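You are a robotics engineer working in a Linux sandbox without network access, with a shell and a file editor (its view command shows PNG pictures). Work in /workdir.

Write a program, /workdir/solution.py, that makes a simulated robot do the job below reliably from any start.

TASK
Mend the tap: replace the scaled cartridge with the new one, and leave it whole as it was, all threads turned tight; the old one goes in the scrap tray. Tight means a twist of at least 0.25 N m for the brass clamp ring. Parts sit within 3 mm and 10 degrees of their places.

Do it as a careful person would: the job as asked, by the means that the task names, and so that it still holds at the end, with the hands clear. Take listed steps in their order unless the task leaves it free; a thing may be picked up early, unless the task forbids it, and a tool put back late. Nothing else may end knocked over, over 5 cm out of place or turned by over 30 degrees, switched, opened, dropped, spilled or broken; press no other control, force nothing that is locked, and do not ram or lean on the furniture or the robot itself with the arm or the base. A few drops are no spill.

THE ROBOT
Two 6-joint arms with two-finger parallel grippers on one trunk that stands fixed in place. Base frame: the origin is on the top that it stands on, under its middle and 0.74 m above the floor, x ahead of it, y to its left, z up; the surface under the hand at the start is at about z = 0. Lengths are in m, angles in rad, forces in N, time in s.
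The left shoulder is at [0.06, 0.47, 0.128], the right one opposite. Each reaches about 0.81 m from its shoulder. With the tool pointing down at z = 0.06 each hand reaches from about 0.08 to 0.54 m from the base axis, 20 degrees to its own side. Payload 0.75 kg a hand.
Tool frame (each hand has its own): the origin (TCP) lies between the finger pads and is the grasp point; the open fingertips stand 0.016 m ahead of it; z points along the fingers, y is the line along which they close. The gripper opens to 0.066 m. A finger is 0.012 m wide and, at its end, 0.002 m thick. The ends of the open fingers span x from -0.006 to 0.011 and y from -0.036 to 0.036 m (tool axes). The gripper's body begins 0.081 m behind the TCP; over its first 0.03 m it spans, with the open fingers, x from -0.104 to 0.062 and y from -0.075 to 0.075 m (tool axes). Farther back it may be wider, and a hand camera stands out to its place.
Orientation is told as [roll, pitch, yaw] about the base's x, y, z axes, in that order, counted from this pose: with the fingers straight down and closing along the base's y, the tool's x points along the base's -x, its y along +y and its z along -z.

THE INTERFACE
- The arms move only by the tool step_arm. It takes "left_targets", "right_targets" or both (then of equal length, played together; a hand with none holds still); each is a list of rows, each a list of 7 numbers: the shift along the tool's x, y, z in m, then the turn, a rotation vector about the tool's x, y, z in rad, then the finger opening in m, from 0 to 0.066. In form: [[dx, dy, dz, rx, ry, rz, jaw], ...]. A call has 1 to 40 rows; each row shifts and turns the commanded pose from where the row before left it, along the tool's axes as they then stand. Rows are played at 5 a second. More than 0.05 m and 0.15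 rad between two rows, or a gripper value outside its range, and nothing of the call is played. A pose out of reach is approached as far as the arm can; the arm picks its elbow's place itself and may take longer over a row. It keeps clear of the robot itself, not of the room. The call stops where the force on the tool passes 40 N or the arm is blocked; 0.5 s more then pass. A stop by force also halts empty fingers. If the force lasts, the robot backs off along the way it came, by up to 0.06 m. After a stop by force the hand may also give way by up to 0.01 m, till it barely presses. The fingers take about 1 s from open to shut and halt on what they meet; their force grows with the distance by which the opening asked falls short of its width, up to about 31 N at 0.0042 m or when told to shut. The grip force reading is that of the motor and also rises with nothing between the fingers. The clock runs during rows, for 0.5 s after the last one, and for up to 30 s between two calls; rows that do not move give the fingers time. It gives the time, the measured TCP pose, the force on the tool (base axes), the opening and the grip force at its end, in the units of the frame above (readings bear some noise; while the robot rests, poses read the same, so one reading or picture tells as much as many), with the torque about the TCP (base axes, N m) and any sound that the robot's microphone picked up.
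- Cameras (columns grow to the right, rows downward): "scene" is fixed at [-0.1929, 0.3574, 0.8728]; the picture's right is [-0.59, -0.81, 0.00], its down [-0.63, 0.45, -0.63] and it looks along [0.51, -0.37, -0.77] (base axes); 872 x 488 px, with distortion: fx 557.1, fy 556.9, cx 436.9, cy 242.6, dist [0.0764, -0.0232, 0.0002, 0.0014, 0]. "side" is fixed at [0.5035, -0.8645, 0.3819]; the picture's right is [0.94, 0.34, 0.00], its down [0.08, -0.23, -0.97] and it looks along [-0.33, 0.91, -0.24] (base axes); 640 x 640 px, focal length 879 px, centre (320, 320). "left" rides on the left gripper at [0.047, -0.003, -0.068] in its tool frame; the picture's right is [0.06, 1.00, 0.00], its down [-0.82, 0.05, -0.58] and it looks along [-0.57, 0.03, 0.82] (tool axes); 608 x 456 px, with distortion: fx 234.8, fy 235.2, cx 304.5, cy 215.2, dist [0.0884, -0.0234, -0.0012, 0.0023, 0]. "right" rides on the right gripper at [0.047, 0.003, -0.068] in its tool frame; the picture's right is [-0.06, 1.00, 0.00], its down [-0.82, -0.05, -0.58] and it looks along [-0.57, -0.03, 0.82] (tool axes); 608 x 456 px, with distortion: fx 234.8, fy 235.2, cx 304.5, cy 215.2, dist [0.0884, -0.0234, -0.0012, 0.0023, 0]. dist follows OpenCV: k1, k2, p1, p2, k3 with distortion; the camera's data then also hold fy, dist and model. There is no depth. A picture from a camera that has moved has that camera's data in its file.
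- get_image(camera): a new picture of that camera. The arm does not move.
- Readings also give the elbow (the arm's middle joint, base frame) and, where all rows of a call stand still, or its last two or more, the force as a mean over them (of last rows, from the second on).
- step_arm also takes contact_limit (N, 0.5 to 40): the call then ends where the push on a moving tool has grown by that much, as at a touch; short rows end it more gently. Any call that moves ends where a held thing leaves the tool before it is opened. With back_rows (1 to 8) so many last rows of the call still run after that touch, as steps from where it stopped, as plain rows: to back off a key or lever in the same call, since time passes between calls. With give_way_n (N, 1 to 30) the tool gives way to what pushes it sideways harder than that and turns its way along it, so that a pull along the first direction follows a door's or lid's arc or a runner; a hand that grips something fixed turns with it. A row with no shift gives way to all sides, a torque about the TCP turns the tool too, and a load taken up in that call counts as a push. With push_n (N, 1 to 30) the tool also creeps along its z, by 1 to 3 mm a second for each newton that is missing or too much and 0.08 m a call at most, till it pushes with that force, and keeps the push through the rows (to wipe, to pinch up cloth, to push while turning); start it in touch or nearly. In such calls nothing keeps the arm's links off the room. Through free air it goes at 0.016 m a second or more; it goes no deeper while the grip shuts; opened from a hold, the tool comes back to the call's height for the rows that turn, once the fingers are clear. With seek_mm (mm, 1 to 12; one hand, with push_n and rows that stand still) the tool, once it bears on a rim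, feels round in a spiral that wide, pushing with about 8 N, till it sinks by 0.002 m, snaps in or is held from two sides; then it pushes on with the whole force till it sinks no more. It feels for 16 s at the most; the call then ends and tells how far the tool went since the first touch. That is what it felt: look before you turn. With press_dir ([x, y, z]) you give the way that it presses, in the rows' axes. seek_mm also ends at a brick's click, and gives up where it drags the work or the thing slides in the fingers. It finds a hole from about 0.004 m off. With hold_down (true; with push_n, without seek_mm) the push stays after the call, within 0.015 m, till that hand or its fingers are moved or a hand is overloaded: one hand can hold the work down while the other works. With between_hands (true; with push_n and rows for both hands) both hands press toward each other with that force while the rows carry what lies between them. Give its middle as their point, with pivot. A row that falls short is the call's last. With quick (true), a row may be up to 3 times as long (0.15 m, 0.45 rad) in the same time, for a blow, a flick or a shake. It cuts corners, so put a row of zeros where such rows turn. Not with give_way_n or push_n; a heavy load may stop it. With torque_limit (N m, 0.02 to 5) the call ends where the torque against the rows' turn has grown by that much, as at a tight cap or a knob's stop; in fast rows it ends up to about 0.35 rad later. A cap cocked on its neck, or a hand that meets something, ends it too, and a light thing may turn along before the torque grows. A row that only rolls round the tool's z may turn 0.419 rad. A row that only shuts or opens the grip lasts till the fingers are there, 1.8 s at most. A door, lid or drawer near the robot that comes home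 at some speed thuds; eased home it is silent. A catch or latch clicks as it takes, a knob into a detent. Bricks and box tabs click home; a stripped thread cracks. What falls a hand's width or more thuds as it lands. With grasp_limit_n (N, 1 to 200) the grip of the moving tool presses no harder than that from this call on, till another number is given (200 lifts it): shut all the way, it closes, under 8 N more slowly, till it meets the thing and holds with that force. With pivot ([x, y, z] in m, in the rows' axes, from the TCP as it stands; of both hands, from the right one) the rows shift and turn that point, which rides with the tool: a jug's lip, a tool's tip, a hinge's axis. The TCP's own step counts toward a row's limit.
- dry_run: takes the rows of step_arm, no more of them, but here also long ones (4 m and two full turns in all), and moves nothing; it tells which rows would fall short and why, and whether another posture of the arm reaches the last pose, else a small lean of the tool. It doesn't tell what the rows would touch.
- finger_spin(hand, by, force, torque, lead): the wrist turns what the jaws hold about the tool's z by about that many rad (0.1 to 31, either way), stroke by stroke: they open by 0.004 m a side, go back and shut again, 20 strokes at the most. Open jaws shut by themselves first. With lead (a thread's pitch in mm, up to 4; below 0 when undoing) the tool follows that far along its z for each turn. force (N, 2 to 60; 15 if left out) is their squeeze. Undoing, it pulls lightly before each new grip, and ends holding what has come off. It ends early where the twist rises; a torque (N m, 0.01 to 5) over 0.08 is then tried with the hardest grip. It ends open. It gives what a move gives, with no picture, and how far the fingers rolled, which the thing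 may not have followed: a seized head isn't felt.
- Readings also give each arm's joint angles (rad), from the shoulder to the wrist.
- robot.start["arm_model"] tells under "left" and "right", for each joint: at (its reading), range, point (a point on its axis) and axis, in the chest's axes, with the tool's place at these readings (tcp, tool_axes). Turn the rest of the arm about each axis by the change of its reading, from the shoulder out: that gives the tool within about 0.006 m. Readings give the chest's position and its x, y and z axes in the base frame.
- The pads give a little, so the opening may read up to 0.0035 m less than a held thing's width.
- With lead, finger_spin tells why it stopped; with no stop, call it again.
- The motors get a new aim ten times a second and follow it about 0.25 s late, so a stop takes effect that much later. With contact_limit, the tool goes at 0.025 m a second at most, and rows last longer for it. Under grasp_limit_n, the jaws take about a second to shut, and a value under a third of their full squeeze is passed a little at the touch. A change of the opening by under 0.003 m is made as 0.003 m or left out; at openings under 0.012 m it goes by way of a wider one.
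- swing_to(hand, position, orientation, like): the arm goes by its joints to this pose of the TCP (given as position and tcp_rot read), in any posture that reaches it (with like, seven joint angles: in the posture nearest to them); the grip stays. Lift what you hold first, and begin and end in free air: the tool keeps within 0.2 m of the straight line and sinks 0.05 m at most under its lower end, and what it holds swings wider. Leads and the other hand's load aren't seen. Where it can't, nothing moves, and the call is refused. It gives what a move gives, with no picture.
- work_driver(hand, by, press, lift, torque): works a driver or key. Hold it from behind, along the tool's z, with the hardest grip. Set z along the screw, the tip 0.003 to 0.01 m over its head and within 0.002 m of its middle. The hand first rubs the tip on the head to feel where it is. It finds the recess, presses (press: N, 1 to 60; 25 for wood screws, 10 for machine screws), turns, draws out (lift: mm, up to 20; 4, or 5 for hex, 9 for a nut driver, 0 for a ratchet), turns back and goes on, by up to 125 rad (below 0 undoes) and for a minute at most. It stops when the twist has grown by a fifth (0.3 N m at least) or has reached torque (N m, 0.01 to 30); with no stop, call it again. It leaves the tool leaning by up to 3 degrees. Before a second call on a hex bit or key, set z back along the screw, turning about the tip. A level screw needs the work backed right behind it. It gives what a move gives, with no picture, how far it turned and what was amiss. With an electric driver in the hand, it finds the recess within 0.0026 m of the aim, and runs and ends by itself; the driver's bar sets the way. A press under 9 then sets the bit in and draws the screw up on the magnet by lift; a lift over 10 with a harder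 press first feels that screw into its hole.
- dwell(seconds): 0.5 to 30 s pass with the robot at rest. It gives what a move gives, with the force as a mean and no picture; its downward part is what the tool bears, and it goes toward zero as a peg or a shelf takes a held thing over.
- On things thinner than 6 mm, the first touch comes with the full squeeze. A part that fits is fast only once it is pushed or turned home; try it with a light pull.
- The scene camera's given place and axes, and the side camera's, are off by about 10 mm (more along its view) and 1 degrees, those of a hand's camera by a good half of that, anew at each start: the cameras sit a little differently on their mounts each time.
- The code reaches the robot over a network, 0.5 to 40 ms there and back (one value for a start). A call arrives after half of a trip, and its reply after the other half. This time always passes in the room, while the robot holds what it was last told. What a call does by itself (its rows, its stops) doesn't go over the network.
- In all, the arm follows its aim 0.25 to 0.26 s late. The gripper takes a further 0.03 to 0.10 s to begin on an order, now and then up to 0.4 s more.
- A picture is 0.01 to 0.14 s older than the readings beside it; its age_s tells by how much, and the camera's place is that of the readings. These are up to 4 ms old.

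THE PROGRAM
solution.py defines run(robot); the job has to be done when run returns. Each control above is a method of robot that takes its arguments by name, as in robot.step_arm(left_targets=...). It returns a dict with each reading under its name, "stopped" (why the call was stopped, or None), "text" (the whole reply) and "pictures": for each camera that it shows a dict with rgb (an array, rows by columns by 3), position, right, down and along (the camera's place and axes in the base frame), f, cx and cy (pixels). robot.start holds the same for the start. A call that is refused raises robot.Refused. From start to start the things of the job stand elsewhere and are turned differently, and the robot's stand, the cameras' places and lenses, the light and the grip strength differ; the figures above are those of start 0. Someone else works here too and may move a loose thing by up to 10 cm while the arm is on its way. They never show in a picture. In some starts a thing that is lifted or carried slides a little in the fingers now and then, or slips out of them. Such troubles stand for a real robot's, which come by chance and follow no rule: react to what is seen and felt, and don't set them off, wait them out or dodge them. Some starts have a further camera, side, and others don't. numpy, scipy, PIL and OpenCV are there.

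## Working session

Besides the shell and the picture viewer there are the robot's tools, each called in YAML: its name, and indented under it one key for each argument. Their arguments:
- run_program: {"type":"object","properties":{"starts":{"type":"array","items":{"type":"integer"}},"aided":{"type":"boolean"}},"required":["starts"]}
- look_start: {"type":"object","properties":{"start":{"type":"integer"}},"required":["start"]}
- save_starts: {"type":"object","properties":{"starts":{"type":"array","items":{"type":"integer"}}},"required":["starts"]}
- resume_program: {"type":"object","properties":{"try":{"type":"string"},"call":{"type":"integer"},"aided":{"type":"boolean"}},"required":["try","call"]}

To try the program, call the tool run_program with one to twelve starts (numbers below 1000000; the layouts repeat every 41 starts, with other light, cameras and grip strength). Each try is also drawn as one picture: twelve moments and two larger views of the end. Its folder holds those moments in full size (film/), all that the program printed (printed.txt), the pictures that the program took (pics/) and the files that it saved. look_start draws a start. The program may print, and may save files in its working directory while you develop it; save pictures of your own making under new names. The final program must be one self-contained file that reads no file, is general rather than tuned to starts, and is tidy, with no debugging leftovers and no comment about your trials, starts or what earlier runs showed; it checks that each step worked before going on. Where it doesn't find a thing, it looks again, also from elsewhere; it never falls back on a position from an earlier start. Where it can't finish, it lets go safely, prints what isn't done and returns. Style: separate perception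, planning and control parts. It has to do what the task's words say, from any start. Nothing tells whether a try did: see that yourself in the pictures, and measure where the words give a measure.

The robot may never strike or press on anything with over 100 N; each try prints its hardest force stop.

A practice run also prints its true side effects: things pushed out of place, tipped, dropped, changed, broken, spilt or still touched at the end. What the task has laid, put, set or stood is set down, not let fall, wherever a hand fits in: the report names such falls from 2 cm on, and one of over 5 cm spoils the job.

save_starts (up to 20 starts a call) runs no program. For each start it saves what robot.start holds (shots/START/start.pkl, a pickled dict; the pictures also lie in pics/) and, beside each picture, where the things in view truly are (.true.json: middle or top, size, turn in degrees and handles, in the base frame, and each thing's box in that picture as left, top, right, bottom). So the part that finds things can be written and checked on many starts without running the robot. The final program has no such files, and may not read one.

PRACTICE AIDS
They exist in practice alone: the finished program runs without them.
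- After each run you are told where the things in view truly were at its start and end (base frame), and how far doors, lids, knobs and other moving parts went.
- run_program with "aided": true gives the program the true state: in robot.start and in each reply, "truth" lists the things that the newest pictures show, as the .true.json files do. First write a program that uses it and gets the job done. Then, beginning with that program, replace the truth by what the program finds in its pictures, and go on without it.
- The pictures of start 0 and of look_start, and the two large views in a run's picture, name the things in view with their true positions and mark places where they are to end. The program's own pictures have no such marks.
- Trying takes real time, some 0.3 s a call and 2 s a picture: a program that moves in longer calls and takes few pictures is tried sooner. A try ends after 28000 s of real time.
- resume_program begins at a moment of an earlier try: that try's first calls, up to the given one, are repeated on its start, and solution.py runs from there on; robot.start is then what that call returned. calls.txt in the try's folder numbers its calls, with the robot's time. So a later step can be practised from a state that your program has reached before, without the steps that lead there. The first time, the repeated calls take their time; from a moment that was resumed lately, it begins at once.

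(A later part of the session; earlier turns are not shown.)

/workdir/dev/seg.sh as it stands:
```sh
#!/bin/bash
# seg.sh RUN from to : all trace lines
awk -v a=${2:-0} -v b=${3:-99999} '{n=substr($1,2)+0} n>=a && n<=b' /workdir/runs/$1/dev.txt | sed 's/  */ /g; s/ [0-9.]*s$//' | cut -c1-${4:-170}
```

```bash
cd /workdir && for s in 228 229 230 231 232 233 234 235 236 237 238 239; do f=runs/039_start$s/dev.txt; awk -v s=$s '/_tighten/{t=1} /snap_on/{t=0} t&&/ roll -1.5/{for(i=1;i<=NF;i++) if($i=="M"&&$(i+1)>m)m=$(i+1)} /HEARD.*snap/{n++} /HEARD.*(crack|thud)/{b=b" "$0} /passed its limit/{st=st" "$1} /pinch scaled/{w=$5} END{print s,"peak twist",m,"snaps",n,"old width",w,"stops",st,b}' $f; done; echo; dev/seg.sh 039_start239 296 420 150 | grep -v "rummage\|plan "
```

```text
228 peak twist 0.63 snaps 2 old width 0.0336 stops  
229 peak twist 0.69 snaps 2 old width 0.0333 stops  
230 peak twist 0.79 snaps 2 old width 0.0334 stops  #211 
231 peak twist 0.7 snaps 2 old width 0.0335 stops  
232 peak twist 0.75 snaps 2 old width 0.0336 stops  
233 peak twist 0.73 snaps 2 old width 0.0336 stops  
234 peak twist 0.75 snaps 2 old width 0.0333 stops  
235 peak twist 0.71 snaps 2 old width 0.0335 stops  
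236 peak twist 0.67 snaps 2 old width 0.0337 stops  
237 peak twist 0.68 snaps 2 old width 0.0334 stops  #219 #223 
238 peak twist 0.68 snaps 2 old width 0.0335 stops  
239 peak twist 0.7 snaps 2 old width 0.0335 stops  

#296 press F=-0 in tap [[ 1.3 -0.6 10.6] mm, lean [-1.1 0.4], yaw 3.9] w 0.0332 Fz -8.1
#297 press F=-4 in tap [[ 1.1 -0.6 10.5] mm, lean [-0.9 0.4], yaw 4.1] w 0.0332 Fz -4.4
#298 press F=-8 in tap [[ 0.8 -0.8 9.9] mm, lean [-0.8 0.9], yaw 4.3] w 0.0332 Fz 4.6
#299 press F=-12 in tap [[ 0.7 -0.8 9.6] mm, lean [-0.7 1.3], yaw 4.5] w 0.0332 Fz 5.2
#301 press F=-0 in tap [[ 1.1 -1. 9.2] mm, lean [-0.7 0.1], yaw -3.7] w 0.0332 Fz 1.6
#302 press F=-4 in tap [[ 1.2 -1. 9.3] mm, lean [-0.8 0.5], yaw -3.8] w 0.0332 Fz -5.0
#303 press F=-8 in tap [[ 1.1 -1. 9.3] mm, lean [-0.6 0.5], yaw -3.8] w 0.0332 Fz 7.0
#304 press F=-12 in tap [[ 1. -1.1 9.2] mm, lean [-0.6 0.9], yaw -3.6] w 0.0332 Fz 6.4
#306 press F=-0 in tap [[ 0.7 -0.6 13.9] mm, lean [-1.4 0.4], yaw 8.1] w 0.0332 Fz -4.5
#307 press F=-4 in tap [[ 0.5 -0.5 13.8] mm, lean [-0.6 0.2], yaw 8.1] w 0.0332 Fz -5.2
#308 press F=-8 in tap [[-0. -0.8 12.4] mm, lean [-0.5 1.1], yaw 8.6] w 0.0333 Fz 3.3
#309 press F=-8 in tap [[-0.1 -0.7 12.2] mm, lean [-0.5 1. ], yaw 8.4] w 0.0332 Fz 3.6
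#310 press F=-12 in tap [[ 0.2 -0.8 11.2] mm, lean [-0.6 1.2], yaw 8.4] w 0.0332 Fz 19.3
#311 press F=-12 in tap [[ 0.3 -0.8 11. ] mm, lean [-0.7 1.3], yaw 8.5] w 0.0332 Fz 8.8
#313 press F=-0 in tap [[ 0.3 -0.8 10.7] mm, lean [-0.9 0.2], yaw -7.8] w 0.0332 Fz 0.0
#314 press F=-4 in tap [[ 0.2 -0.9 10.9] mm, lean [-0.9 0.4], yaw -8.0] w 0.0332 Fz -4.0
#315 press F=-8 in tap [[ 0.1 -0.9 10.9] mm, lean [-0.8 0.5], yaw -8.0] w 0.0332 Fz 2.1
#316 press F=-12 in tap [[-0.2 -0.9 10.8] mm, lean [-0.6 0.7], yaw -7.8] w 0.0332 Fz 5.7
#318 press F=-0 in tap [[ 0. -0.4 15.9] mm, lean [-1.3 0.2], yaw 11.9] w 0.0332 Fz -4.7
#319 press F=-4 in tap [[-0.6 -0.9 15.7] mm, lean [-0.8 0.5], yaw 12.0] w 0.0332 Fz -3.7
#320 press F=-8 in tap [[-1.1 -1.3 14.1] mm, lean [-0.6 0.9], yaw 12.5] w 0.0332 Fz 6.2
#321 press F=-8 in tap [[-1.2 -1.4 14. ] mm, lean [-0.5 1.1], yaw 12.4] w 0.0332 Fz 8.3
#322 press F=-12 in tap [[-1.2 -1.5 13.9] mm, lean [-0.4 1.5], yaw 12.4] w 0.0332 Fz 7.3
#324 press F=-0 in tap [[-0.8 -0.5 12.2] mm, lean [-0.3 0.2], yaw -11.4] w 0.0332 Fz 0.8
#325 press F=-0 in tap [[-0.8 -0.5 12.3] mm, lean [-0.3 0.2], yaw -11.6] w 0.0332 Fz 4.9
#326 press F=-4 in tap [[-0.9 -0.6 12.2] mm, lean [-0.2 0.3], yaw -11.8] w 0.0332 Fz 0.5
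#327 press F=-8 in tap [[-0.9 -0.6 12.2] mm, lean [-0.2 0.3], yaw -11.8] w 0.0332 Fz 5.8
#328 press F=-12 in tap [[-0.9 -0.5 12. ] mm, lean [-0.1 0.5], yaw -11.7] w 0.0332 Fz 5.3
#329 _back_out left . t=516
#330 press F=0 in tap [[-1.1 -0.2 17.1] mm, lean [-0.4 0.5], yaw -11.6] w 0.0332 Fz 0.5
#331 press F=0 in tap [[-1.7 -0.7 20.4] mm, lean [-0.2 0.6], yaw -11.6] w 0.0332 Fz -6.3
#332 press F=0 in tap [[-1.8 -0.3 22.6] mm, lean [-0.2 0.5], yaw -11.6] w 0.0332 Fz -7.1
#333 press F=0 in tap [[-1.9 -0.7 24.2] mm, lean [-0.1 0.5], yaw -11.7] w 0.0332 Fz -7.5
#334 press F=0 in tap [[-2.2 -0.5 25.9] mm, lean [-0. 0.5], yaw -11.8] w 0.0332 Fz -7.1
#335 press F=0 in tap [[-2.5 -0.3 26.3] mm, lean [0.1 0.4], yaw -11.8] w 0.0332 Fz -7.2
#336 press F=4 in tap [[-1.1 -0. 29.8] mm, lean [-0.3 0.4], yaw -11.9] w 0.0332 Fz -5.6
#337 press F=4 in tap [[ 0.9 0.9 33. ] mm, lean [-0.7 0.2], yaw -11.8] w 0.0332 Fz -7.1
#337 PRINT Trouble: the new cartridge does not go home.
#337 put_aside left t=524
#341 refit_held new cartridge 0.32 moved [ 0.3 -0.6 -0.8] yaw -0.1 tilt 0.9 lean 1.7 yaw -90.1
#341 set_down left . t=529
#345 press F=0 in tap [[-151. -27.6 -82.1] mm, lean [ 0. -0.3], yaw -27.6] w 0.0332 Fz 7.1
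#349 refit_in_place new cartridge 0.43 moved [-0.4 0.9 -0.4] yaw 0.5 tilt 0.1 lean 0.1 yaw -89.5
#349 fit_cartridge t=537
#349 _slide_on new cartridge t=537
#349 _study tap t=537
#365 refit_in_place tap 0.62 moved [0.3 2.8 0.8] yaw -0.4 tilt 0.9 lean 0.5 yaw -62.7
#365 study tap 0.62 moved [0.3 2.8 0.8] yaw -0.4 tilt 0.9 lean 0.5 yaw -62.7
#365 _study new cartridge t=568
#382 locate new cartridge 0.00 moved [-200. -47.7 0.4] yaw 89.5 tilt 0.1 lean 0.0 yaw 0.0
#382 study new cartridge 0.00 moved [-200. -47.7 0.4] yaw 89.5 tilt 0.1 lean 0.0 yaw 0.0
#382 _search new cartridge 0.14 . t=605
#394 locate new cartridge 0.47 moved [94.4 18.8 -0.8] yaw 89.5 tilt 1.4 lean 1.4 yaw 0.0
#394 _study new cartridge t=633
#407 locate new cartridge 0.51 moved [-1.5 -0.1 0.5] yaw 6.0 tilt 1.0 lean 0.4 yaw 6.0
#407 study new cartridge 0.52 moved [-1.5 -0.2 0.2] yaw -83.8 tilt 1.4 lean 0.0 yaw -83.8
#413 refit_in_place new cartridge 0.53 moved [ 3.3 0.9 -0. ] yaw -0.2 tilt 0.4 lean 0.4 yaw -84.0
#419 refit_in_place new cartridge 0.41 moved [ 0.5 -0.2 0.2] yaw -0.4 tilt 0.4 lean 0.8 yaw -84.4
```

```bash
cd /workdir && dev/seg.sh 039_start234 440 545 150 | grep -v "rummage\|plan "; grep -h -B3 -A2 "passed its limit" runs/039_start230/dev.txt runs/039_start237/dev.txt | sed 's/  */ /g' | cut -c1-120
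```

```text
#441 refit_in_place lever 0.57 moved [ 0.1 0.1 -0.3] yaw -0.1 tilt 0.4 lean 11.5 yaw -150.2
#444 refit_in_place lever 0.54 moved [-0. -0.1 0.8] yaw -0.2 tilt 0.7 lean 11.2 yaw -150.3
#445 pinch lever 0.0403 force 33.3
#448 refit_held lever 0.52 moved [-0. 0.1 0.1] yaw 0.0 tilt 0.4 lean 0.6 yaw -56.1
#448 refit_in_place tap 0.80 moved [0.2 0.6 0.5] yaw -0.1 tilt 0.1 lean 0.0 yaw -56.4
#456 press F=-0 in tap [[ 0.7 0. 13.4] mm, lean [-0. 0.1], yaw -0.0] w 0.0403 Fz 2.6
#457 press F=-0 in tap [[ 1.2 0.5 11.2] mm, lean [-0.1 -0.1], yaw -0.1] w 0.04 Fz 3.5
#458 press F=-0 in tap [[1.2 0.4 8.1] mm, lean [-0.1 -0.3], yaw -0.1] w 0.04 Fz 4.2
#459 press F=-0 in tap [[1.2 0.4 8.1] mm, lean [-0.1 -0.3], yaw -0.1] w 0.04 Fz -6.7
#460 press F=-4 in tap [[1.2 0.4 7.9] mm, lean [-0.1 -0.3], yaw -0.2] w 0.04 Fz 1.3
#461 press F=-8 in tap [[1.1 0.4 7.5] mm, lean [-0. -0.1], yaw -0.2] w 0.04 Fz 4.9
#462 press F=-0 in tap [[0.7 0.4 6.3] mm, lean [ 0. -0.1], yaw -0.3] w 0.04 Fz 6.1
#463 press F=-0 in tap [[0.9 0.8 2.2] mm, lean [ 0. -0.2], yaw 0.1] w 0.04 Fz 5.7
#464 press F=-0 in tap [[0.7 1. 1.9] mm, lean [ 0.2 -0.4], yaw 0.1] w 0.04 Fz 12.9
#465 press F=-4 in tap [[0.6 0.7 1.9] mm, lean [ 0.2 -0.3], yaw 0.0] w 0.04 Fz 11.8
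#466 press F=-8 in tap [[0.5 0.5 1. ] mm, lean [ 0.2 -0.3], yaw 0.0] w 0.0395 Fz 15.9
#467 press F=-12 in tap [[0.7 0.4 0.1] mm, lean [ 0.3 -0.4], yaw -0.0] w 0.0392 Fz 20.6
#468 press F=-16 in tap [[ 0.7 0.3 -0.2] mm, lean [ 0.3 -0.4], yaw -0.0] w 0.0392 Fz 15.5
#469 press F=-20 in tap [[ 0.7 0.3 -0.3] mm, lean [ 0.3 -0.4], yaw -0.1] w 0.0392 Fz 19.3
#470 press F=-24 in tap [[ 0.5 0.1 -1.3] mm, lean [ 0.3 -0.2], yaw -0.3] w 0.0389 Fz 22.8
#471 press F=-24 in tap [[ 0.5 0. -1.7] mm, lean [ 0.3 -0.2], yaw -0.2] w 0.0389 Fz 20.9
#472 press F=-28 in tap [[ 0.6 -0.1 -3. ] mm, lean [ 0.3 -0.1], yaw -0.2] w 0.0386 Fz 24.4
#472 _leave_on_tap right t=777
#476 refit_in_place tap 0.50 moved [-0.3 -0.2 -0.1] yaw 0.1 tilt 0.4 lean 0.4 yaw -56.2
#477 refit_twist lever 0.49 moved [ 0.3 -0.3 1. ] yaw 4.4 tilt 0.6 lean 0.9 yaw -52.1
#477 PRINT Trouble: the lever sits askew.
#477 snap_on lever t=781
#477 _slide_on lever t=781
#477 _study tap t=781
#491 refit_in_place tap 0.52 moved [ 0. -0.5 -0.3] yaw -0.1 tilt 0.3 lean 0.2 yaw -56.4
#491 study tap 0.52 moved [ 0. -0.5 -0.3] yaw -0.1 tilt 0.3 lean 0.2 yaw -56.4
#497 refit_in_place tap 0.51 moved [ 0.3 -0.7 -0.3] yaw -0.1 tilt 0.4 lean 0.5 yaw -56.5
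#502 refit_in_place tap 0.37 moved [-0. -0.3 0.6] yaw -0.2 tilt 0.2 lean 0.7 yaw -56.7
#503 pinch lever 0.0395 force 32.9
#504 press F=0 in tap [[1.6 0.3 3.3] mm, lean [-0.1 0.2], yaw 4.2] w 0.0395 Fz -9.0
#505 press F=0 in tap [[1.6 0.3 6.7] mm, lean [-0.1 0.2], yaw 4.2] w 0.0395 Fz -7.7
#506 press F=0 in tap [[ 1.9 0.2 10.7] mm, lean [-0.3 0.3], yaw 4.2] w 0.0395 Fz -7.8
#507 press F=0 in tap [[ 1.6 0.3 14. ] mm, lean [-0.2 0.3], yaw 4.2] w 0.0395 Fz -8.5
#508 press F=0 in tap [[ 2.1 0.4 19.5] mm, lean [-0.4 0.3], yaw 4.3] w 0.0395 Fz -9.1
#511 refit_held lever 0.48 moved [0.4 1.1 2. ] yaw -1.1 tilt 3.9 lean 4.1 yaw -57.9
#511 refit_in_place tap 0.72 moved [-0.2 0.2 -1. ] yaw 0.3 tilt 0.6 lean 0.1 yaw -56.4
#515 press F=-0 in tap [[ 0.1 0.2 12.5] mm, lean [-0.1 0. ], yaw -0.0] w 0.0395 Fz 2.8
#516 press F=-0 in tap [[-0. 0.6 12.3] mm, lean [-0.6 0.2], yaw 0.2] w 0.0395 Fz 16.5
#517 press F=-4 in tap [[-0.7 1.1 7.5] mm, lean [ 0. -0.3], yaw 0.1] w 0.0395 Fz -7.4
#518 press F=-0 in tap [[-0.3 0.9 1.9] mm, lean [-0. 0.2], yaw 0.3] w 0.0395 Fz 12.4
#519 press F=-0 in tap [[-0.3 1. 1.8] mm, lean [-0.4 0.1], yaw 0.4] w 0.0395 Fz 15.9
#520 press F=-4 in tap [[-0.3 0.9 1.8] mm, lean [-0.5 0. ], yaw 0.1] w 0.0395 Fz 1.7
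#521 press F=-8 in tap [[-0.3 0.9 1.9] mm, lean [-0.4 0.1], yaw 0.1] w 0.0395 Fz 4.4
#522 press F=-12 in tap [[-0.3 1.1 1.6] mm, lean [-0.5 -0.3], yaw 0.0] w 0.0395 Fz 11.4
#523 press F=-16 in tap [[-0.3 1.1 1.5] mm, lean [-0.5 -0.4], yaw 0.0] w 0.0395 Fz 22.0
#523 _leave_on_tap left t=850
#527 refit_in_place tap 0.49 moved [-0.1 0.3 0.3] yaw 0.3 tilt 0.4 lean 0.4 yaw -56.1
#528 refit_twist lever 0.45 moved [-0.1 0. -0.4] yaw 0.5 tilt 0.8 lean 1.2 yaw -55.6
#528 _press_top left lever . t=854
#532 press F=-0 z 180.2 w 0.0174 Fz 6.5
#533 press F=-0 z 179.2 w 0.0174 Fz 4.4
#534 press F=-0 z 179.0 w 0.0174 Fz 9.9
#535 press F=-4 z 179.0 w 0.0174 Fz 0.9
#536 press F=-8 z 178.7 w 0.0174 Fz 24.2
#537 press F=-12 z 178.6 w 0.0174 Fz 13.1
#538 HEARD snap
#538 press F=-16 z 177.6 w 0.0174 Fz 19.5
#542 PRINT The tap is mended.
#208 press F=8 in tap [[-0.2 0.1 5.3] mm, lean [0. 0.1], yaw 0.0] w 0.0334 Fz -16.5
#209 press F=8 in tap [[-0.4 0.4 8.6] mm, lean [0.1 0.1], yaw -0.1] w 0.0334 Fz -19.7
#210 press F=8 in tap [[-0.6 0.3 11.7] mm, lean [0.2 0. ], yaw -0.1] w 0.0334 Fz -16.6
#211 STOP step_arm stopped in row 2 (right hand): the force on the tool passed its limit at 40 N (the reading []
#212 press F=8 in tap [[-1.3 0.3 19.2] mm, lean [ 0.4 -0. ], yaw 0.0] w 0.0334 Fz 6.7
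#213 press F=8 in tap [[-1.1 0.4 19.5] mm, lean [0.1 0.1], yaw 0.1] w 0.0334 Fz -16.6
--
#216 press F=8 in tap [[ 0.7 -0.1 5.2] mm, lean [-0.3 0.1], yaw -0.0] w 0.0334 Fz -17.3
#217 press F=8 in tap [[ 0.1 -0.3 7.1] mm, lean [-0.1 0. ], yaw -0.0] w 0.0334 Fz -22.1
#218 press F=8 in tap [[ 0.3 -0.3 9.2] mm, lean [-0.2 0. ], yaw -0.0] w 0.0334 Fz -22.0
#219 STOP step_arm stopped in row 2 (right hand): the force on the tool passed its limit at 40 N (the reading []
#220 press F=8 in tap [[-0.2 0.6 12.2] mm, lean [-0.1 -0.1], yaw -0.0] w 0.0334 Fz 7.2
#221 press F=8 in tap [[-0.3 0.2 15.5] mm, lean [-0.1 -0.1], yaw -0.0] w 0.0334 Fz -21.0
#222 press F=8 in tap [[ 0.6 0.1 16.3] mm, lean [-0.3 0.1], yaw -0.1] w 0.0334 Fz -23.5
#223 STOP step_arm stopped in row 2 (right hand): the force on the tool passed its limit at 40 N (the reading []
#224 press F=12 in tap [[ 0.2 0.5 18.6] mm, lean [-0.2 0.3], yaw -0.1] w 0.0334 Fz 7.5
#225 press F=12 in tap [[ 0.3 0.2 20.7] mm, lean [-0.2 -0. ], yaw -0.0] w 0.0334 Fz -19.6
```

```bash
cd /workdir && dev/seg.sh 039_start239 262 296 150 | grep -v "rummage"; echo ...; dev/seg.sh 039_start239 419 470 150 | grep -v "rummage"; echo; dev/seg.sh 039_start239 205 240 150 | grep "press F\|pinch"
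```

```text
#266 locate new cartridge 0.52 moved [-0.9 0.5 3. ] yaw 9.4 tilt 0.7 lean 0.3 yaw 11.5
#266 study new cartridge 0.56 moved [-1.1 0.5 3. ] yaw -79.4 tilt 1.0 lean 0.0 yaw -77.4
#266 plan new cartridge L 1.10 w 35 lean 19 roll -51; standing lean 19
#266 plan new cartridge R none
#269 refit_in_place new cartridge 0.51 moved [ 0.1 -0.8 -0.9] yaw 0.3 tilt 0.6 lean 0.6 yaw -77.1
#271 refit_in_place new cartridge 0.46 moved [-0.2 0.1 1. ] yaw 1.2 tilt 0.4 lean 0.2 yaw -76.0
#276 pinch new cartridge 0.0333 force 32.8
#280 refit_held new cartridge 0.39 moved [ 0.2 -0.3 -1.7] yaw -0.0 tilt 1.0 lean 2.9 yaw -63.1
#280 refit_in_place tap 0.63 moved [-0.5 -2. -0.5] yaw 0.9 tilt 0.8 lean 0.7 yaw -62.2
#285 press F=-0 in tap [[ 1.6 -0.3 23.8] mm, lean [-0.5 0.1], yaw 0.1] w 0.0332 Fz 5.9
#286 press F=-0 in tap [[ 1.7 0.1 17.4] mm, lean [-0.6 0.1], yaw 0.3] w 0.0332 Fz 7.2
#287 press F=-0 in tap [[ 1.7 -0.1 14.9] mm, lean [-0.7 0.1], yaw 0.2] w 0.0332 Fz 7.2
#288 press F=-0 in tap [[ 2.1 -0.2 13.6] mm, lean [-0.7 0.1], yaw -0.1] w 0.0332 Fz -2.7
#289 press F=-0 in tap [[ 1.7 -0.1 10.5] mm, lean [-0.7 0.1], yaw -0.1] w 0.0332 Fz 5.4
#290 press F=-0 in tap [[ 1.7 -0.1 10.4] mm, lean [-0.7 0.1], yaw -0.0] w 0.0332 Fz 4.5
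#291 press F=-4 in tap [[ 1.9 -0.3 9.7] mm, lean [-0.7 0.3], yaw 0.1] w 0.0332 Fz 2.2
#292 press F=-8 in tap [[ 1.2 -0.3 8.4] mm, lean [-0.7 0.5], yaw 0.4] w 0.0332 Fz 12.2
#293 press F=-8 in tap [[ 1.1 -0.6 8.3] mm, lean [-0.6 0.7], yaw 0.4] w 0.0332 Fz 1.1
#294 press F=-12 in tap [[ 1. -0.6 8.2] mm, lean [-0.6 1.1], yaw 0.5] w 0.0332 Fz 6.7
#296 press F=-0 in tap [[ 1.3 -0.6 10.6] mm, lean [-1.1 0.4], yaw 3.9] w 0.0332 Fz -8.1
...
#419 refit_in_place new cartridge 0.41 moved [ 0.5 -0.2 0.2] yaw -0.4 tilt 0.4 lean 0.8 yaw -84.4
#425 pinch new cartridge 0.0336 force 32.9
#429 refit_held new cartridge 0.45 moved [0.3 0.3 0.9] yaw 0.5 tilt 0.2 lean 0.4 yaw -62.1
#429 refit_in_place tap 0.66 moved [0.2 0.4 0.1] yaw -0.0 tilt 0.1 lean 0.6 yaw -62.7
#435 press F=-0 in tap [[ 0.4 0.5 27.9] mm, lean [ 0. -0.2], yaw -0.2] w 0.0336 Fz 6.8
#436 press F=-0 in tap [[-0.4 0.1 25.4] mm, lean [ 0. -0.2], yaw -0.2] w 0.0336 Fz 5.7
#437 press F=-0 in tap [[-0. -0.4 22.7] mm, lean [-0.1 -0.1], yaw -0.1] w 0.0336 Fz 6.1
#438 press F=-0 in tap [[ 0.7 -0.4 20.6] mm, lean [-0.1 -0.1], yaw -0.1] w 0.0336 Fz 5.9
#439 press F=-0 in tap [[ 0.5 -0. 18.9] mm, lean [ 0.1 -0.1], yaw -0.1] w 0.0336 Fz 6.1
#440 press F=-0 in tap [[-0.2 -0.7 17.9] mm, lean [ 0. -0.], yaw -0.3] w 0.0336 Fz 4.9
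#441 press F=-0 in tap [[-0.1 -0.8 15.4] mm, lean [-0. -0.2], yaw -0.1] w 0.0336 Fz 5.8
#442 press F=-0 in tap [[-0. -0.3 13.2] mm, lean [-0.1 -0.1], yaw -0.1] w 0.0336 Fz 5.6
#443 press F=-0 in tap [[-0.1 -0.1 11.2] mm, lean [-0. -0.2], yaw -0.1] w 0.0336 Fz 6.8
#444 press F=-0 in tap [[-0.2 -0.3 9. ] mm, lean [ 0.1 -0.1], yaw -0.2] w 0.0336 Fz 5.3
#445 press F=-0 in tap [[-0. -0.2 6.7] mm, lean [-0. -0.], yaw -0.1] w 0.0336 Fz 6.4
#446 press F=-0 in tap [[ 0. -0.4 5.1] mm, lean [-0. -0.], yaw -0.1] w 0.0336 Fz 7.2
#447 press F=-0 in tap [[ 0.1 -0.1 2.7] mm, lean [-0. -0.], yaw -0.1] w 0.0336 Fz 5.7
#448 press F=-0 in tap [[ 0.2 -0.3 1.2] mm, lean [ 0.1 -0.1], yaw -0.1] w 0.0336 Fz 12.2
#449 press F=-0 in tap [[ 0.2 -0.3 1.2] mm, lean [ 0.1 -0.1], yaw -0.2] w 0.0336 Fz 13.1
#450 press F=-4 in tap [[ 0.3 -0.3 1.2] mm, lean [-0. -0.2], yaw 0.0] w 0.0335 Fz 16.1
#451 press F=-8 in tap [[ 0.3 -0.3 1.2] mm, lean [-0. -0.2], yaw 0.1] w 0.0335 Fz 20.6
#452 press F=-12 in tap [[ 0.5 -0.2 1.3] mm, lean [ 0. -0.4], yaw 0.3] w 0.0335 Fz 24.3
#453 press F=-16 in tap [[ 0.4 -0.2 1.3] mm, lean [ 0.1 -0.5], yaw 0.4] w 0.0335 Fz 25.8
#453 _leave_on_tap right t=737
#457 refit_in_place tap 0.57 moved [ 0.1 -0.3 -0.6] yaw -0.0 tilt 0.7 lean 0.1 yaw -62.7
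#458 refit_height new cartridge 0.65 moved [ 0.2 0.4 -1.2] yaw -0.4 tilt 0.0 lean 0.1 yaw -62.7
#458 fit_ring t=742
#458 _slide_on clamp ring t=742
#458 plan clamp ring L none
#458 plan clamp ring R 0.82 w 50 lean 0 roll 85; standing lean 0
#462 refit_in_place clamp ring 0.63 moved [-0.6 -0.4 0.1] yaw -0.3 tilt 0.3 lean 0.5 yaw 119.7
#468 refit_in_place clamp ring 0.56 moved [ 0.3 -0.5 -0. ] yaw 0.1 tilt 0.5 lean 0.9 yaw 119.7
#469 pinch clamp ring 0.0486 force 32.4

#223 pinch scaled cartridge 0.0335 force 33.6
#224 press F=0 in tap [[ 0.6 -1.1 1.1] mm, lean [-0.2 0.2], yaw 0.0] w 0.0335 Fz -17.8
#225 press F=0 in tap [[ 0.6 -1.1 1.3] mm, lean [-0.2 0.2], yaw 0.0] w 0.0335 Fz -20.2
#226 press F=4 in tap [[ 0.5 -1.1 2. ] mm, lean [-0.1 0.3], yaw 0.0] w 0.0335 Fz -20.8
#227 press F=8 in tap [[ 0.4 -1.4 4.7] mm, lean [-0.2 0.4], yaw 0.0] w 0.0335 Fz -22.3
#228 press F=8 in tap [[ 0.4 -1.1 6.3] mm, lean [-0.2 0.5], yaw 0.0] w 0.0335 Fz -21.1
#229 press F=8 in tap [[ 0.4 -1.2 7.6] mm, lean [-0.2 0.5], yaw 0.0] w 0.0335 Fz -22.7
#230 press F=8 in tap [[ 0.6 -1.2 8.4] mm, lean [-0.3 0.5], yaw 0.0] w 0.0335 Fz -19.3
#231 press F=12 in tap [[ 0.4 -0.7 9.3] mm, lean [-0.1 0.5], yaw -0.1] w 0.0335 Fz -23.0
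#232 press F=16 in tap [[-0.2 -0.2 10.8] mm, lean [-0.1 0.3], yaw 0.0] w 0.0335 Fz -21.8
#233 press F=16 in tap [[-0.9 0.8 15.2] mm, lean [0.2 0. ], yaw -0.1] w 0.0335 Fz -19.6
#234 press F=16 in tap [[-0.6 0.1 16.6] mm, lean [0.1 0.1], yaw -0.0] w 0.0335 Fz -26.2
#235 press F=16 in tap [[-0.7 0.2 18.5] mm, lean [0.1 0.2], yaw -0.0] w 0.0335 Fz -27.0
#236 press F=16 in tap [[-0.5 0.2 19.9] mm, lean [0.1 0.2], yaw -0.0] w 0.0335 Fz -27.6
#237 press F=16 in tap [[-0.7 0.1 21.4] mm, lean [0.1 0.2], yaw -0.0] w 0.0335 Fz -27.5
#238 press F=16 in tap [[-2.2 2.6 37.7] mm, lean [ 1. -1.4], yaw -0.0] w 0.0335 Fz -8.1
```

```bash
cd /workdir && sed -n 1,330p src/3_perception.py
```

```text
# ---------------------------------------------------------------------------------------------
# Perception
# ---------------------------------------------------------------------------------------------

FOUND = 0.25                                      # the least score of a true fit

Fit = namedtuple('Fit', 'pose score seen information')   # seen is the share of the outline that shows
Prior = namedtuple('Prior', 'pivot spread')   # standard deviations of a twist in the pivot's frame


def prior(pivot, shifts, turns):
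    """A prior with its shifts given in mm and its turns in degrees."""
    return Prior(pivot, np.r_[np.multiply(shifts, MM), np.multiply(turns, DEG)])


def sample(image, pixels):
    """The image's values at an array of pixels that has two or three dimensions."""
    grid = np.float32(pixels).reshape(len(pixels), -1, 2)
    values = cv2.remap(image, grid, None, cv2.INTER_LINEAR, borderMode=cv2.BORDER_REPLICATE)
    return values.reshape(pixels.shape[:-1] + image.shape[2:])


def finger_points(opening, side):
    return (FINGER + opening / 2 * Y) * [1, side, 1]


class Picture:
    """A hand camera's picture, in colours that make the table a neutral 1."""

    def __init__(self, data, pose, table_colour):
        self.pose = pose
        self.focal = np.array([data['f'], data.get('fy', data['f'])])
        self.centre = np.array([data['cx'], data['cy']])
        self.lens = np.array(data.get('dist', np.zeros(5)), float)
        self.colours = cv2.GaussianBlur(np.float32(data['rgb']) / np.float32(table_colour), (0, 0), 0.6)
        self.free = np.zeros(self.colours.shape[:2], np.uint8)
        self.free[3:-3, 3:-3] = 1

    @property
    def eye(self):
        return self.pose[:3, 3]

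    def project(self, points):
        x, y, z = np.moveaxis(transform(inverse(self.pose), points), -1, 0)
        z = np.maximum(z, 0.3 * np.hypot(x, y) + 1e-6)
        x, y = x / z, y / z
        r = np.minimum(x * x + y * y, 3.2)
        k1, k2, p1, p2, k3 = self.lens
        gain = 1 + r * (k1 + r * (k2 + r * k3))
        return self.centre + self.focal * np.stack([x * gain + 2 * p1 * x * y + p2 * (r + 2 * x * x),
                                                    y * gain + 2 * p2 * x * y + p1 * (r + 2 * y * y)], -1)

    def on_level(self, pixels, height):
        """Where the rays through these pixels meet a level plane."""
        matrix = np.array([[self.focal[0], 0, self.centre[0]], [0, self.focal[1], self.centre[1]], [0, 0, 1]])
        plane = cv2.undistortPointsIter(np.reshape(np.float64(pixels), (-1, 1, 2)), matrix, self.lens,
                                        None, None, (3, 30, 1e-9))[:, 0]
        rays = np.c_[plane, np.ones(len(plane))] @ self.pose[:3, :3].T
        return self.eye + rays * ((height - self.eye[2]) / np.minimum(rays[:, 2], -1e-3))[:, None]

    def shows(self, pixels):
        return sample(self.free, pixels) > 0

    def _blank(self, polygon, margin, filled=True):
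        polygon = np.int32(np.round(polygon))
        cv2.polylines(self.free, [polygon], True, 0, 2 * margin + 1)
        if filled:
            cv2.fillPoly(self.free, [polygon], 0)

    def blank_fingers(self, tool, opening):
        for side in (-1, 1):
            back, tip, toe, face = self.project(transform(tool, finger_points(opening, side)))
            base = tip + 0.7 * (back - tip) + (0, -12 if opening < 0.03 else 0)
            self._blank([tip + 9 * (back - tip), tip, toe, toe + 4 * (face - toe),
                         self.centre + (side * 2000, 2000)], 3)
            if opening < 0.05:
                self._blank([base, base + (side * 600, 0), base + (side * 600, 600)], 3)

    def without(self, shape, pose, margin=3):
        """The same picture with a shape blanked out; of flat solids on the table, only the rims."""
        picture = copy(self)
        picture.free = self.free.copy()
        for solid in shape:
            points = transform(pose, solid.vertices)
            picture._blank(cv2.convexHull(np.float32(self.project(points)))[:, 0], margin, points[:, 2].max() > 15 * MM)
        return picture

    def without_others(self, things, sought):
        picture = self
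        for thing in things:
            if thing is not sought and thing.doubt <= CLOSE:
                picture = picture.without(thing.bulk, thing.pose)
        return picture

    def contrast(self, inner, outer, tints):
        """How well the step in colour between two pixels fits an edge with this tint."""
        step = sample(self.colours, inner) - sample(self.colours, outer)
        return np.where(tints.any(-1), dot(step, np.float32(tints)), 0.7 * norm(step))

    def edges_near(self, pixels, normals, tints, reach):
        """The offset of the best edge along each normal, and its contrast."""
        offsets = np.arange(-reach - 0.5, reach + 0.6, 0.5)
        line = pixels[:, None] + normals[:, None] * offsets[:, None]
        along, half = (normals[:, ::-1] * [1, -1])[:, None], 0.8 * normals[:, None]
        strength = np.mean([self.contrast(line + k * along - half, line + k * along + half, tints[:, None])
                            for k in (-1, 0, 1)], 0)
        before, here, after = strength[:, :-2], strength[:, 1:-1], strength[:, 2:]
        peaks = np.where((here >= before) & (here > after), here, 0)
        best = np.arange(len(pixels)), np.argmax(np.sqrt(peaks.clip(0)) * (1 - 0.6 * (offsets[1:-1] / reach)**2), 1)
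        shift = 0.25 * (before - after) / np.minimum(before - 2 * here + after, -1e-9)
        return offsets[1:-1][best[1]] + shift[best].clip(-0.5, 0.5), peaks[best]


class Matcher:
    """Fits a shape to pictures, starting from a guess of its pose."""

    def __init__(self, pictures, shape, guess, belief, tracer=outline_of):
        self.pictures, self.shape, self.guess, self.belief, self.tracer = pictures, shape, guess, belief, tracer
        self.in_pivot = inverse(belief.pivot) @ guess

    def pose(self, twist):
        return self.belief.pivot @ motion(twist) @ self.in_pivot

    def outlines(self, twist):
        """For each picture, the outline in the pivot's frame."""
        for picture in self.pictures:
            outline = self.tracer(self.shape, transform(inverse(self.pose(twist)), picture.eye))
            if len(outline.points):
                yield picture, outline._replace(points=transform(self.in_pivot, outline.points),
                                                normals=outline.normals @ self.in_pivot[:3, :3].T)

    def pixels(self, picture, points, twist):
        return picture.project(transform(self.belief.pivot @ motion(twist), points))

    def doubt(self, twists):
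        return 0.004 * np.sum((twists / self.belief.spread)**2, -1)

    def scores(self, around, steps, band):
        """How well each step from a twist fits, judged across a band along the edges."""
        total, count, expected = 0, 0, 0
        for picture, outline in self.outlines(around):
            every = slice(None, None, max(1, len(outline.points) // 60))
            across = outline.normals * np.minimum(band, outline.depths)[:, None]
            points = np.array([outline.points - across, outline.points + across])[:, every]
            pixels, slopes = jacobian(lambda step: self.pixels(picture, points, around + step), 6)
            inner, outer = [(np.float32(steps) @ np.float32(slope.reshape(-1, 6).T)).reshape(len(steps), -1, 2)
                            + np.float32(start) for start, slope in zip(pixels, slopes)]
            shown = picture.shows(inner) & picture.shows(outer)
            total += np.sum(shown * np.tanh(4 * picture.contrast(inner, outer, outline.tints[every])), 1)
            count += shown.sum(1)
            expected += points.shape[1]
        return total / (count + 0.25 * expected + 1) - self.doubt(around + steps)

    def promise(self):
        """A quick, rough score."""
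        steps = np.random.default_rng(0).normal(size=(200, 6)) * self.belief.spread
        return self.scores(np.zeros(6), steps, 5 * MM).max()

    def search(self, widest, keep):
        """Promising twists, found by sampling ever closer round the best so far."""
        random = np.random.default_rng(0)
        points = np.vstack([outline.points for _, outline in self.outlines(np.zeros(6))])
        effect = np.r_[1, 1, 1, [np.sqrt(np.mean(norm(np.cross(axis, points))**2)) for axis in np.eye(3)]]
        finest = 1.2 * min(norm(p.eye - self.guess[:3, 3]) / p.focal[0] for p in self.pictures)
        spread, twists = self.belief.spread, np.zeros((1, 6))
        band = np.clip(0.6 * np.max(spread * effect), finest, widest)
        while True:
            count = int(np.clip(6 * np.prod(1 + 1.5 * spread * effect / band), 100, 12000 // len(twists)))
            steps = np.r_[np.zeros((1, 6)), random.normal(size=(count, 6))] * spread
            scores = np.concatenate([self.scores(around, steps, band) for around in twists])
            tried = (twists[:, None] + steps).reshape(-1, 6)[np.argsort(-scores)[:300]]
            twists = tried[:0]
            while len(tried) and len(twists) < keep:
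                twists = np.r_[twists, tried[:1]]
                tried = tried[norm((tried - tried[0]) * effect) > band]
            if band <= finest:
                return twists
            spread = np.minimum(self.belief.spread, 0.7 * band / effect)
            band = max(band / 2, finest)

    def refine(self, twist):
        """Pulls the outline onto the nearest edges."""
        stiffness = np.diag(self.belief.spread**-2.0)
        for reach in (4, 3, 2, 2):
            matches, count = [], 0
            for picture, outline in self.outlines(twist):
                count += len(outline.points)
                pixels = self.pixels(picture, outline.points, twist)
                normals = unit(self.pixels(picture, outline.points + 0.1 * MM * outline.normals, twist) - pixels)
                shown = picture.shows(pixels)
                if shown.any():
                    points, pixels, normals = outline.points[shown], pixels[shown], normals[shown]
                    offsets, strength = picture.edges_near(pixels, normals, outline.tints[shown], reach)
                    matches.append((picture, points, pixels + offsets[:, None] * normals, normals, strength))
            if not matches:
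                return Fit(self.guess, 0.0, 0, 0 * stiffness)
            trust = np.tanh(np.concatenate([match[4] for match in matches]) / 0.12)
            for scale in (0.6 * reach, 0.4 * reach, 0.3 * reach):
                misses, slopes = jacobian(lambda step: np.concatenate([
                    np.sum((self.pixels(picture, points, twist + step) - targets) * normals, 1)
                    for picture, points, targets, normals, _ in matches]), 6)
                weights = trust / (1 + (misses / scale)**2)**2
                information = slopes.T @ (slopes * weights[:, None])
                twist = twist - np.linalg.solve(information + stiffness,
                                                slopes.T @ (weights * misses) + stiffness @ twist)
        score = np.sum(trust * np.exp(-(misses / 0.9)**2)) / (len(trust) + 5)
        return Fit(self.pose(twist), score - self.doubt(twist), len(trust) / count, information)

    def fit(self, widest=6 * MM, keep=4):
        """The best fit; its score runs from about 0 to 1."""
        return best_of(map(self.refine, self.search(widest, keep)))


def best_of(fits):
    return max(fits, key=lambda fit: fit.score, default=Fit(np.eye(4), 0.0, 0, np.zeros((6, 6))))


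def refit(pictures, shape, pose, pivot, shifts, turns, widest=4 * MM):
    """The best fit near a pose; the leeway is in mm and degrees, in the pivot's frame."""
    return Matcher(pictures, shape, pose, prior(pivot, shifts, turns)).fit(widest, keep=3)


def finger_outline(opening, eye):
    points, normals = [], []
    for side in (-1, 1):
        corners = finger_points(opening, side)
        for start, end, shares in ((1, 0, np.linspace(0.08, 1, 22)), (1, 2, np.linspace(0.25, 0.75, 6)),
                                   (2, 3, np.linspace(0.05, 1, 26))):
            step = corners[end] - corners[start]
            points.append(corners[start] + np.outer(shares, step))
            normal = unit(np.cross(step, points[-1] - eye))
            normals.append(normal * np.sign(normal @ (corners[start] - corners.mean(0)))[:, None])
    count = sum(map(len, points))
    return Outline(np.vstack(points), np.vstack(normals), np.tile(DARK, (count, 1)), np.full(count, 5 * MM))


def find_mount(shots, nominal, table_colour):
    """The camera's true pose in the tool frame, from the open fingers' silhouette."""
    backlit = dict(shots[0], rgb=np.percentile([shot['rgb'] for shot in shots], 70, axis=0))
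    fit = Matcher([Picture(backlit, nominal, table_colour)], OPEN, np.eye(4),
                  prior(nominal, (6, 6, 6), (0.5, 0.5, 0.5)), finger_outline).fit(3 * MM, keep=6)
    return inverse(fit.pose) @ nominal, fit.score


def find_table_colour(shots):
    """The commonest light, greyish colour in the part of the pictures beyond the fingertips."""
    pixels = np.float32([shot['rgb'][:len(shot['rgb']) // 3:3, ::3] for shot in shots]).reshape(-1, 3)
    pixels = pixels[(pixels.min(1) > 60) & (pixels.max(1) < 252)]
    hues = np.log(pixels[:, [0, 2]] / pixels[:, [1]])
    centre = np.median(hues, 0)
    for reach in (0.15, 0.1, 0.06, 0.04):
        alike = norm(hues - centre) < reach
        centre = np.median(hues[alike], 0) if alike.any() else centre
    return np.median(pixels[alike] if alike.any() else pixels, 0)


def spots(picture, tint, count=25):
    """The pixels and strengths of small spots of a colour."""
    channel = picture.colours @ np.float32(tint)
    blobs = np.max([cv2.GaussianBlur(channel, (0, 0), size) - cv2.GaussianBlur(channel, (0, 0), 2.2 * size)
                    for size in (1.4, 2.8)], 0)
    rows, columns = np.nonzero((blobs == cv2.dilate(blobs, np.ones((7, 7)))) & (blobs > 0.012) & (picture.free > 0))
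    best = np.argsort(-blobs[rows, columns])[:count]
    return np.c_[columns, rows][best], blobs[rows, columns][best]


def dot_pairs(picture, height, count=3):
    """Level poses at which the lever's red and blue dot may lie, the likeliest first."""
    (reds, red_strength), (blues, blue_strength) = spots(picture, RED), spots(picture, BLUE)
    if not len(reds) or not len(blues):
        return []
    reds, blues = picture.on_level(reds, height)[:, None], picture.on_level(blues, height)[None]
    spacing_fit = np.exp(-((norm(reds - blues) - DOT_SPACING) / (4 * MM))**2)
    odds = np.minimum.outer(red_strength, blue_strength) * spacing_fit
    best = np.unravel_index(np.argsort(-odds, axis=None)[:count], odds.shape)
    return [upright(middle, np.arctan2(span[1], span[0]))
            for middle, span, value in zip((reds + blues)[best] / 2, (blues - reds)[best], odds[best]) if value > 0.008]


def sight_tap(picture):
    """The whole tap in a picture whose pose may be off by some degrees."""
    matchers = [Matcher([picture], WHOLE_TAP, dots @ frame(-DOTS_ON_TAP), prior(dots, (4, 4, 6), (3, 3, 6)))
                for dots in dot_pairs(picture, DOTS_ON_TAP[2])]
    return best_of(matcher.fit(8 * MM) for matcher in matchers)


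Sighting = namedtuple('Sighting', 'joints tap_in_camera weight')


def sighting(joints, picture, fit):
    """A fit of the whole tap as a measurement of the pose of its dots in the camera's frame."""
    dots = inverse(picture.pose) @ fit.pose @ frame(DOTS_ON_TAP)
    scatter = np.linalg.inv(3 * fit.information + np.eye(6)) + np.diag(np.repeat([0.3 * MM, 0.08 * DEG], 3)**2)
    return Sighting(joints, dots, np.linalg.cholesky(np.linalg.inv(scatter)).T)


def calibrate(kinematics, mount, sightings, tap):
    """The joints' offsets, the camera's mount and the tap's pose that explain the sightings."""
    spread = np.r_[np.multiply((1.5, 0.4, 0.4, 3, 3, 3, 0.4, 0.4, 0.3), DEG), 0.4 * MM, 0.4 * MM, 0.4 * MM, 1, 1, 1]

    def unpack(state):
        return (state[:6], frame(state[9:12]) @ turn(state[6:9], FINGER[1, 2] * Z) @ mount,
                tap @ upright((*state[12:14], 0), state[14]))

    def misses(state):
        offsets, camera, stand = unpack(state)
        dots = stand @ frame(DOTS_ON_TAP)
        poses = [kinematics.forward(seen.joints + offsets) @ camera @ seen.tap_in_camera for seen in sightings]
        return np.concatenate([seen.weight @ twist_of(inverse(pose) @ dots) for seen, pose in zip(sightings, poses)])

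    state = np.zeros(len(spread))
    for scale in (1e4, 300, 100, 30, 10, 6, 6):
        miss, slopes = jacobian(lambda step: misses(state + step), len(state))
        errors = np.sum(miss.reshape(-1, 6)**2, 1)
        weights = np.repeat(1 / (1 + errors / scale), 6)
        state -= np.linalg.solve(slopes.T @ (slopes * weights[:, None]) + np.diag(spread**-2),
                                 slopes.T @ (weights * miss) + state / spread**2)
    return (*unpack(state), np.sum(errors < 25))


def align(kinematics, taps):
    """The waists' offsets at which both arms see the tap in one place, and how far it stays apart."""
    def turned_taps(angles):
        return [turn(arm.axes[0] * angle, arm.points[0]) @ tap for arm, angle, tap in zip(kinematics, angles, taps)]

    def misses(angles):
        first, second = turned_taps(angles)
        return np.r_[twist_of(inverse(first) @ second)[[0, 1, 5]] / (MM, MM, 0.4 * DEG), angles / (1.5 * DEG)]
```

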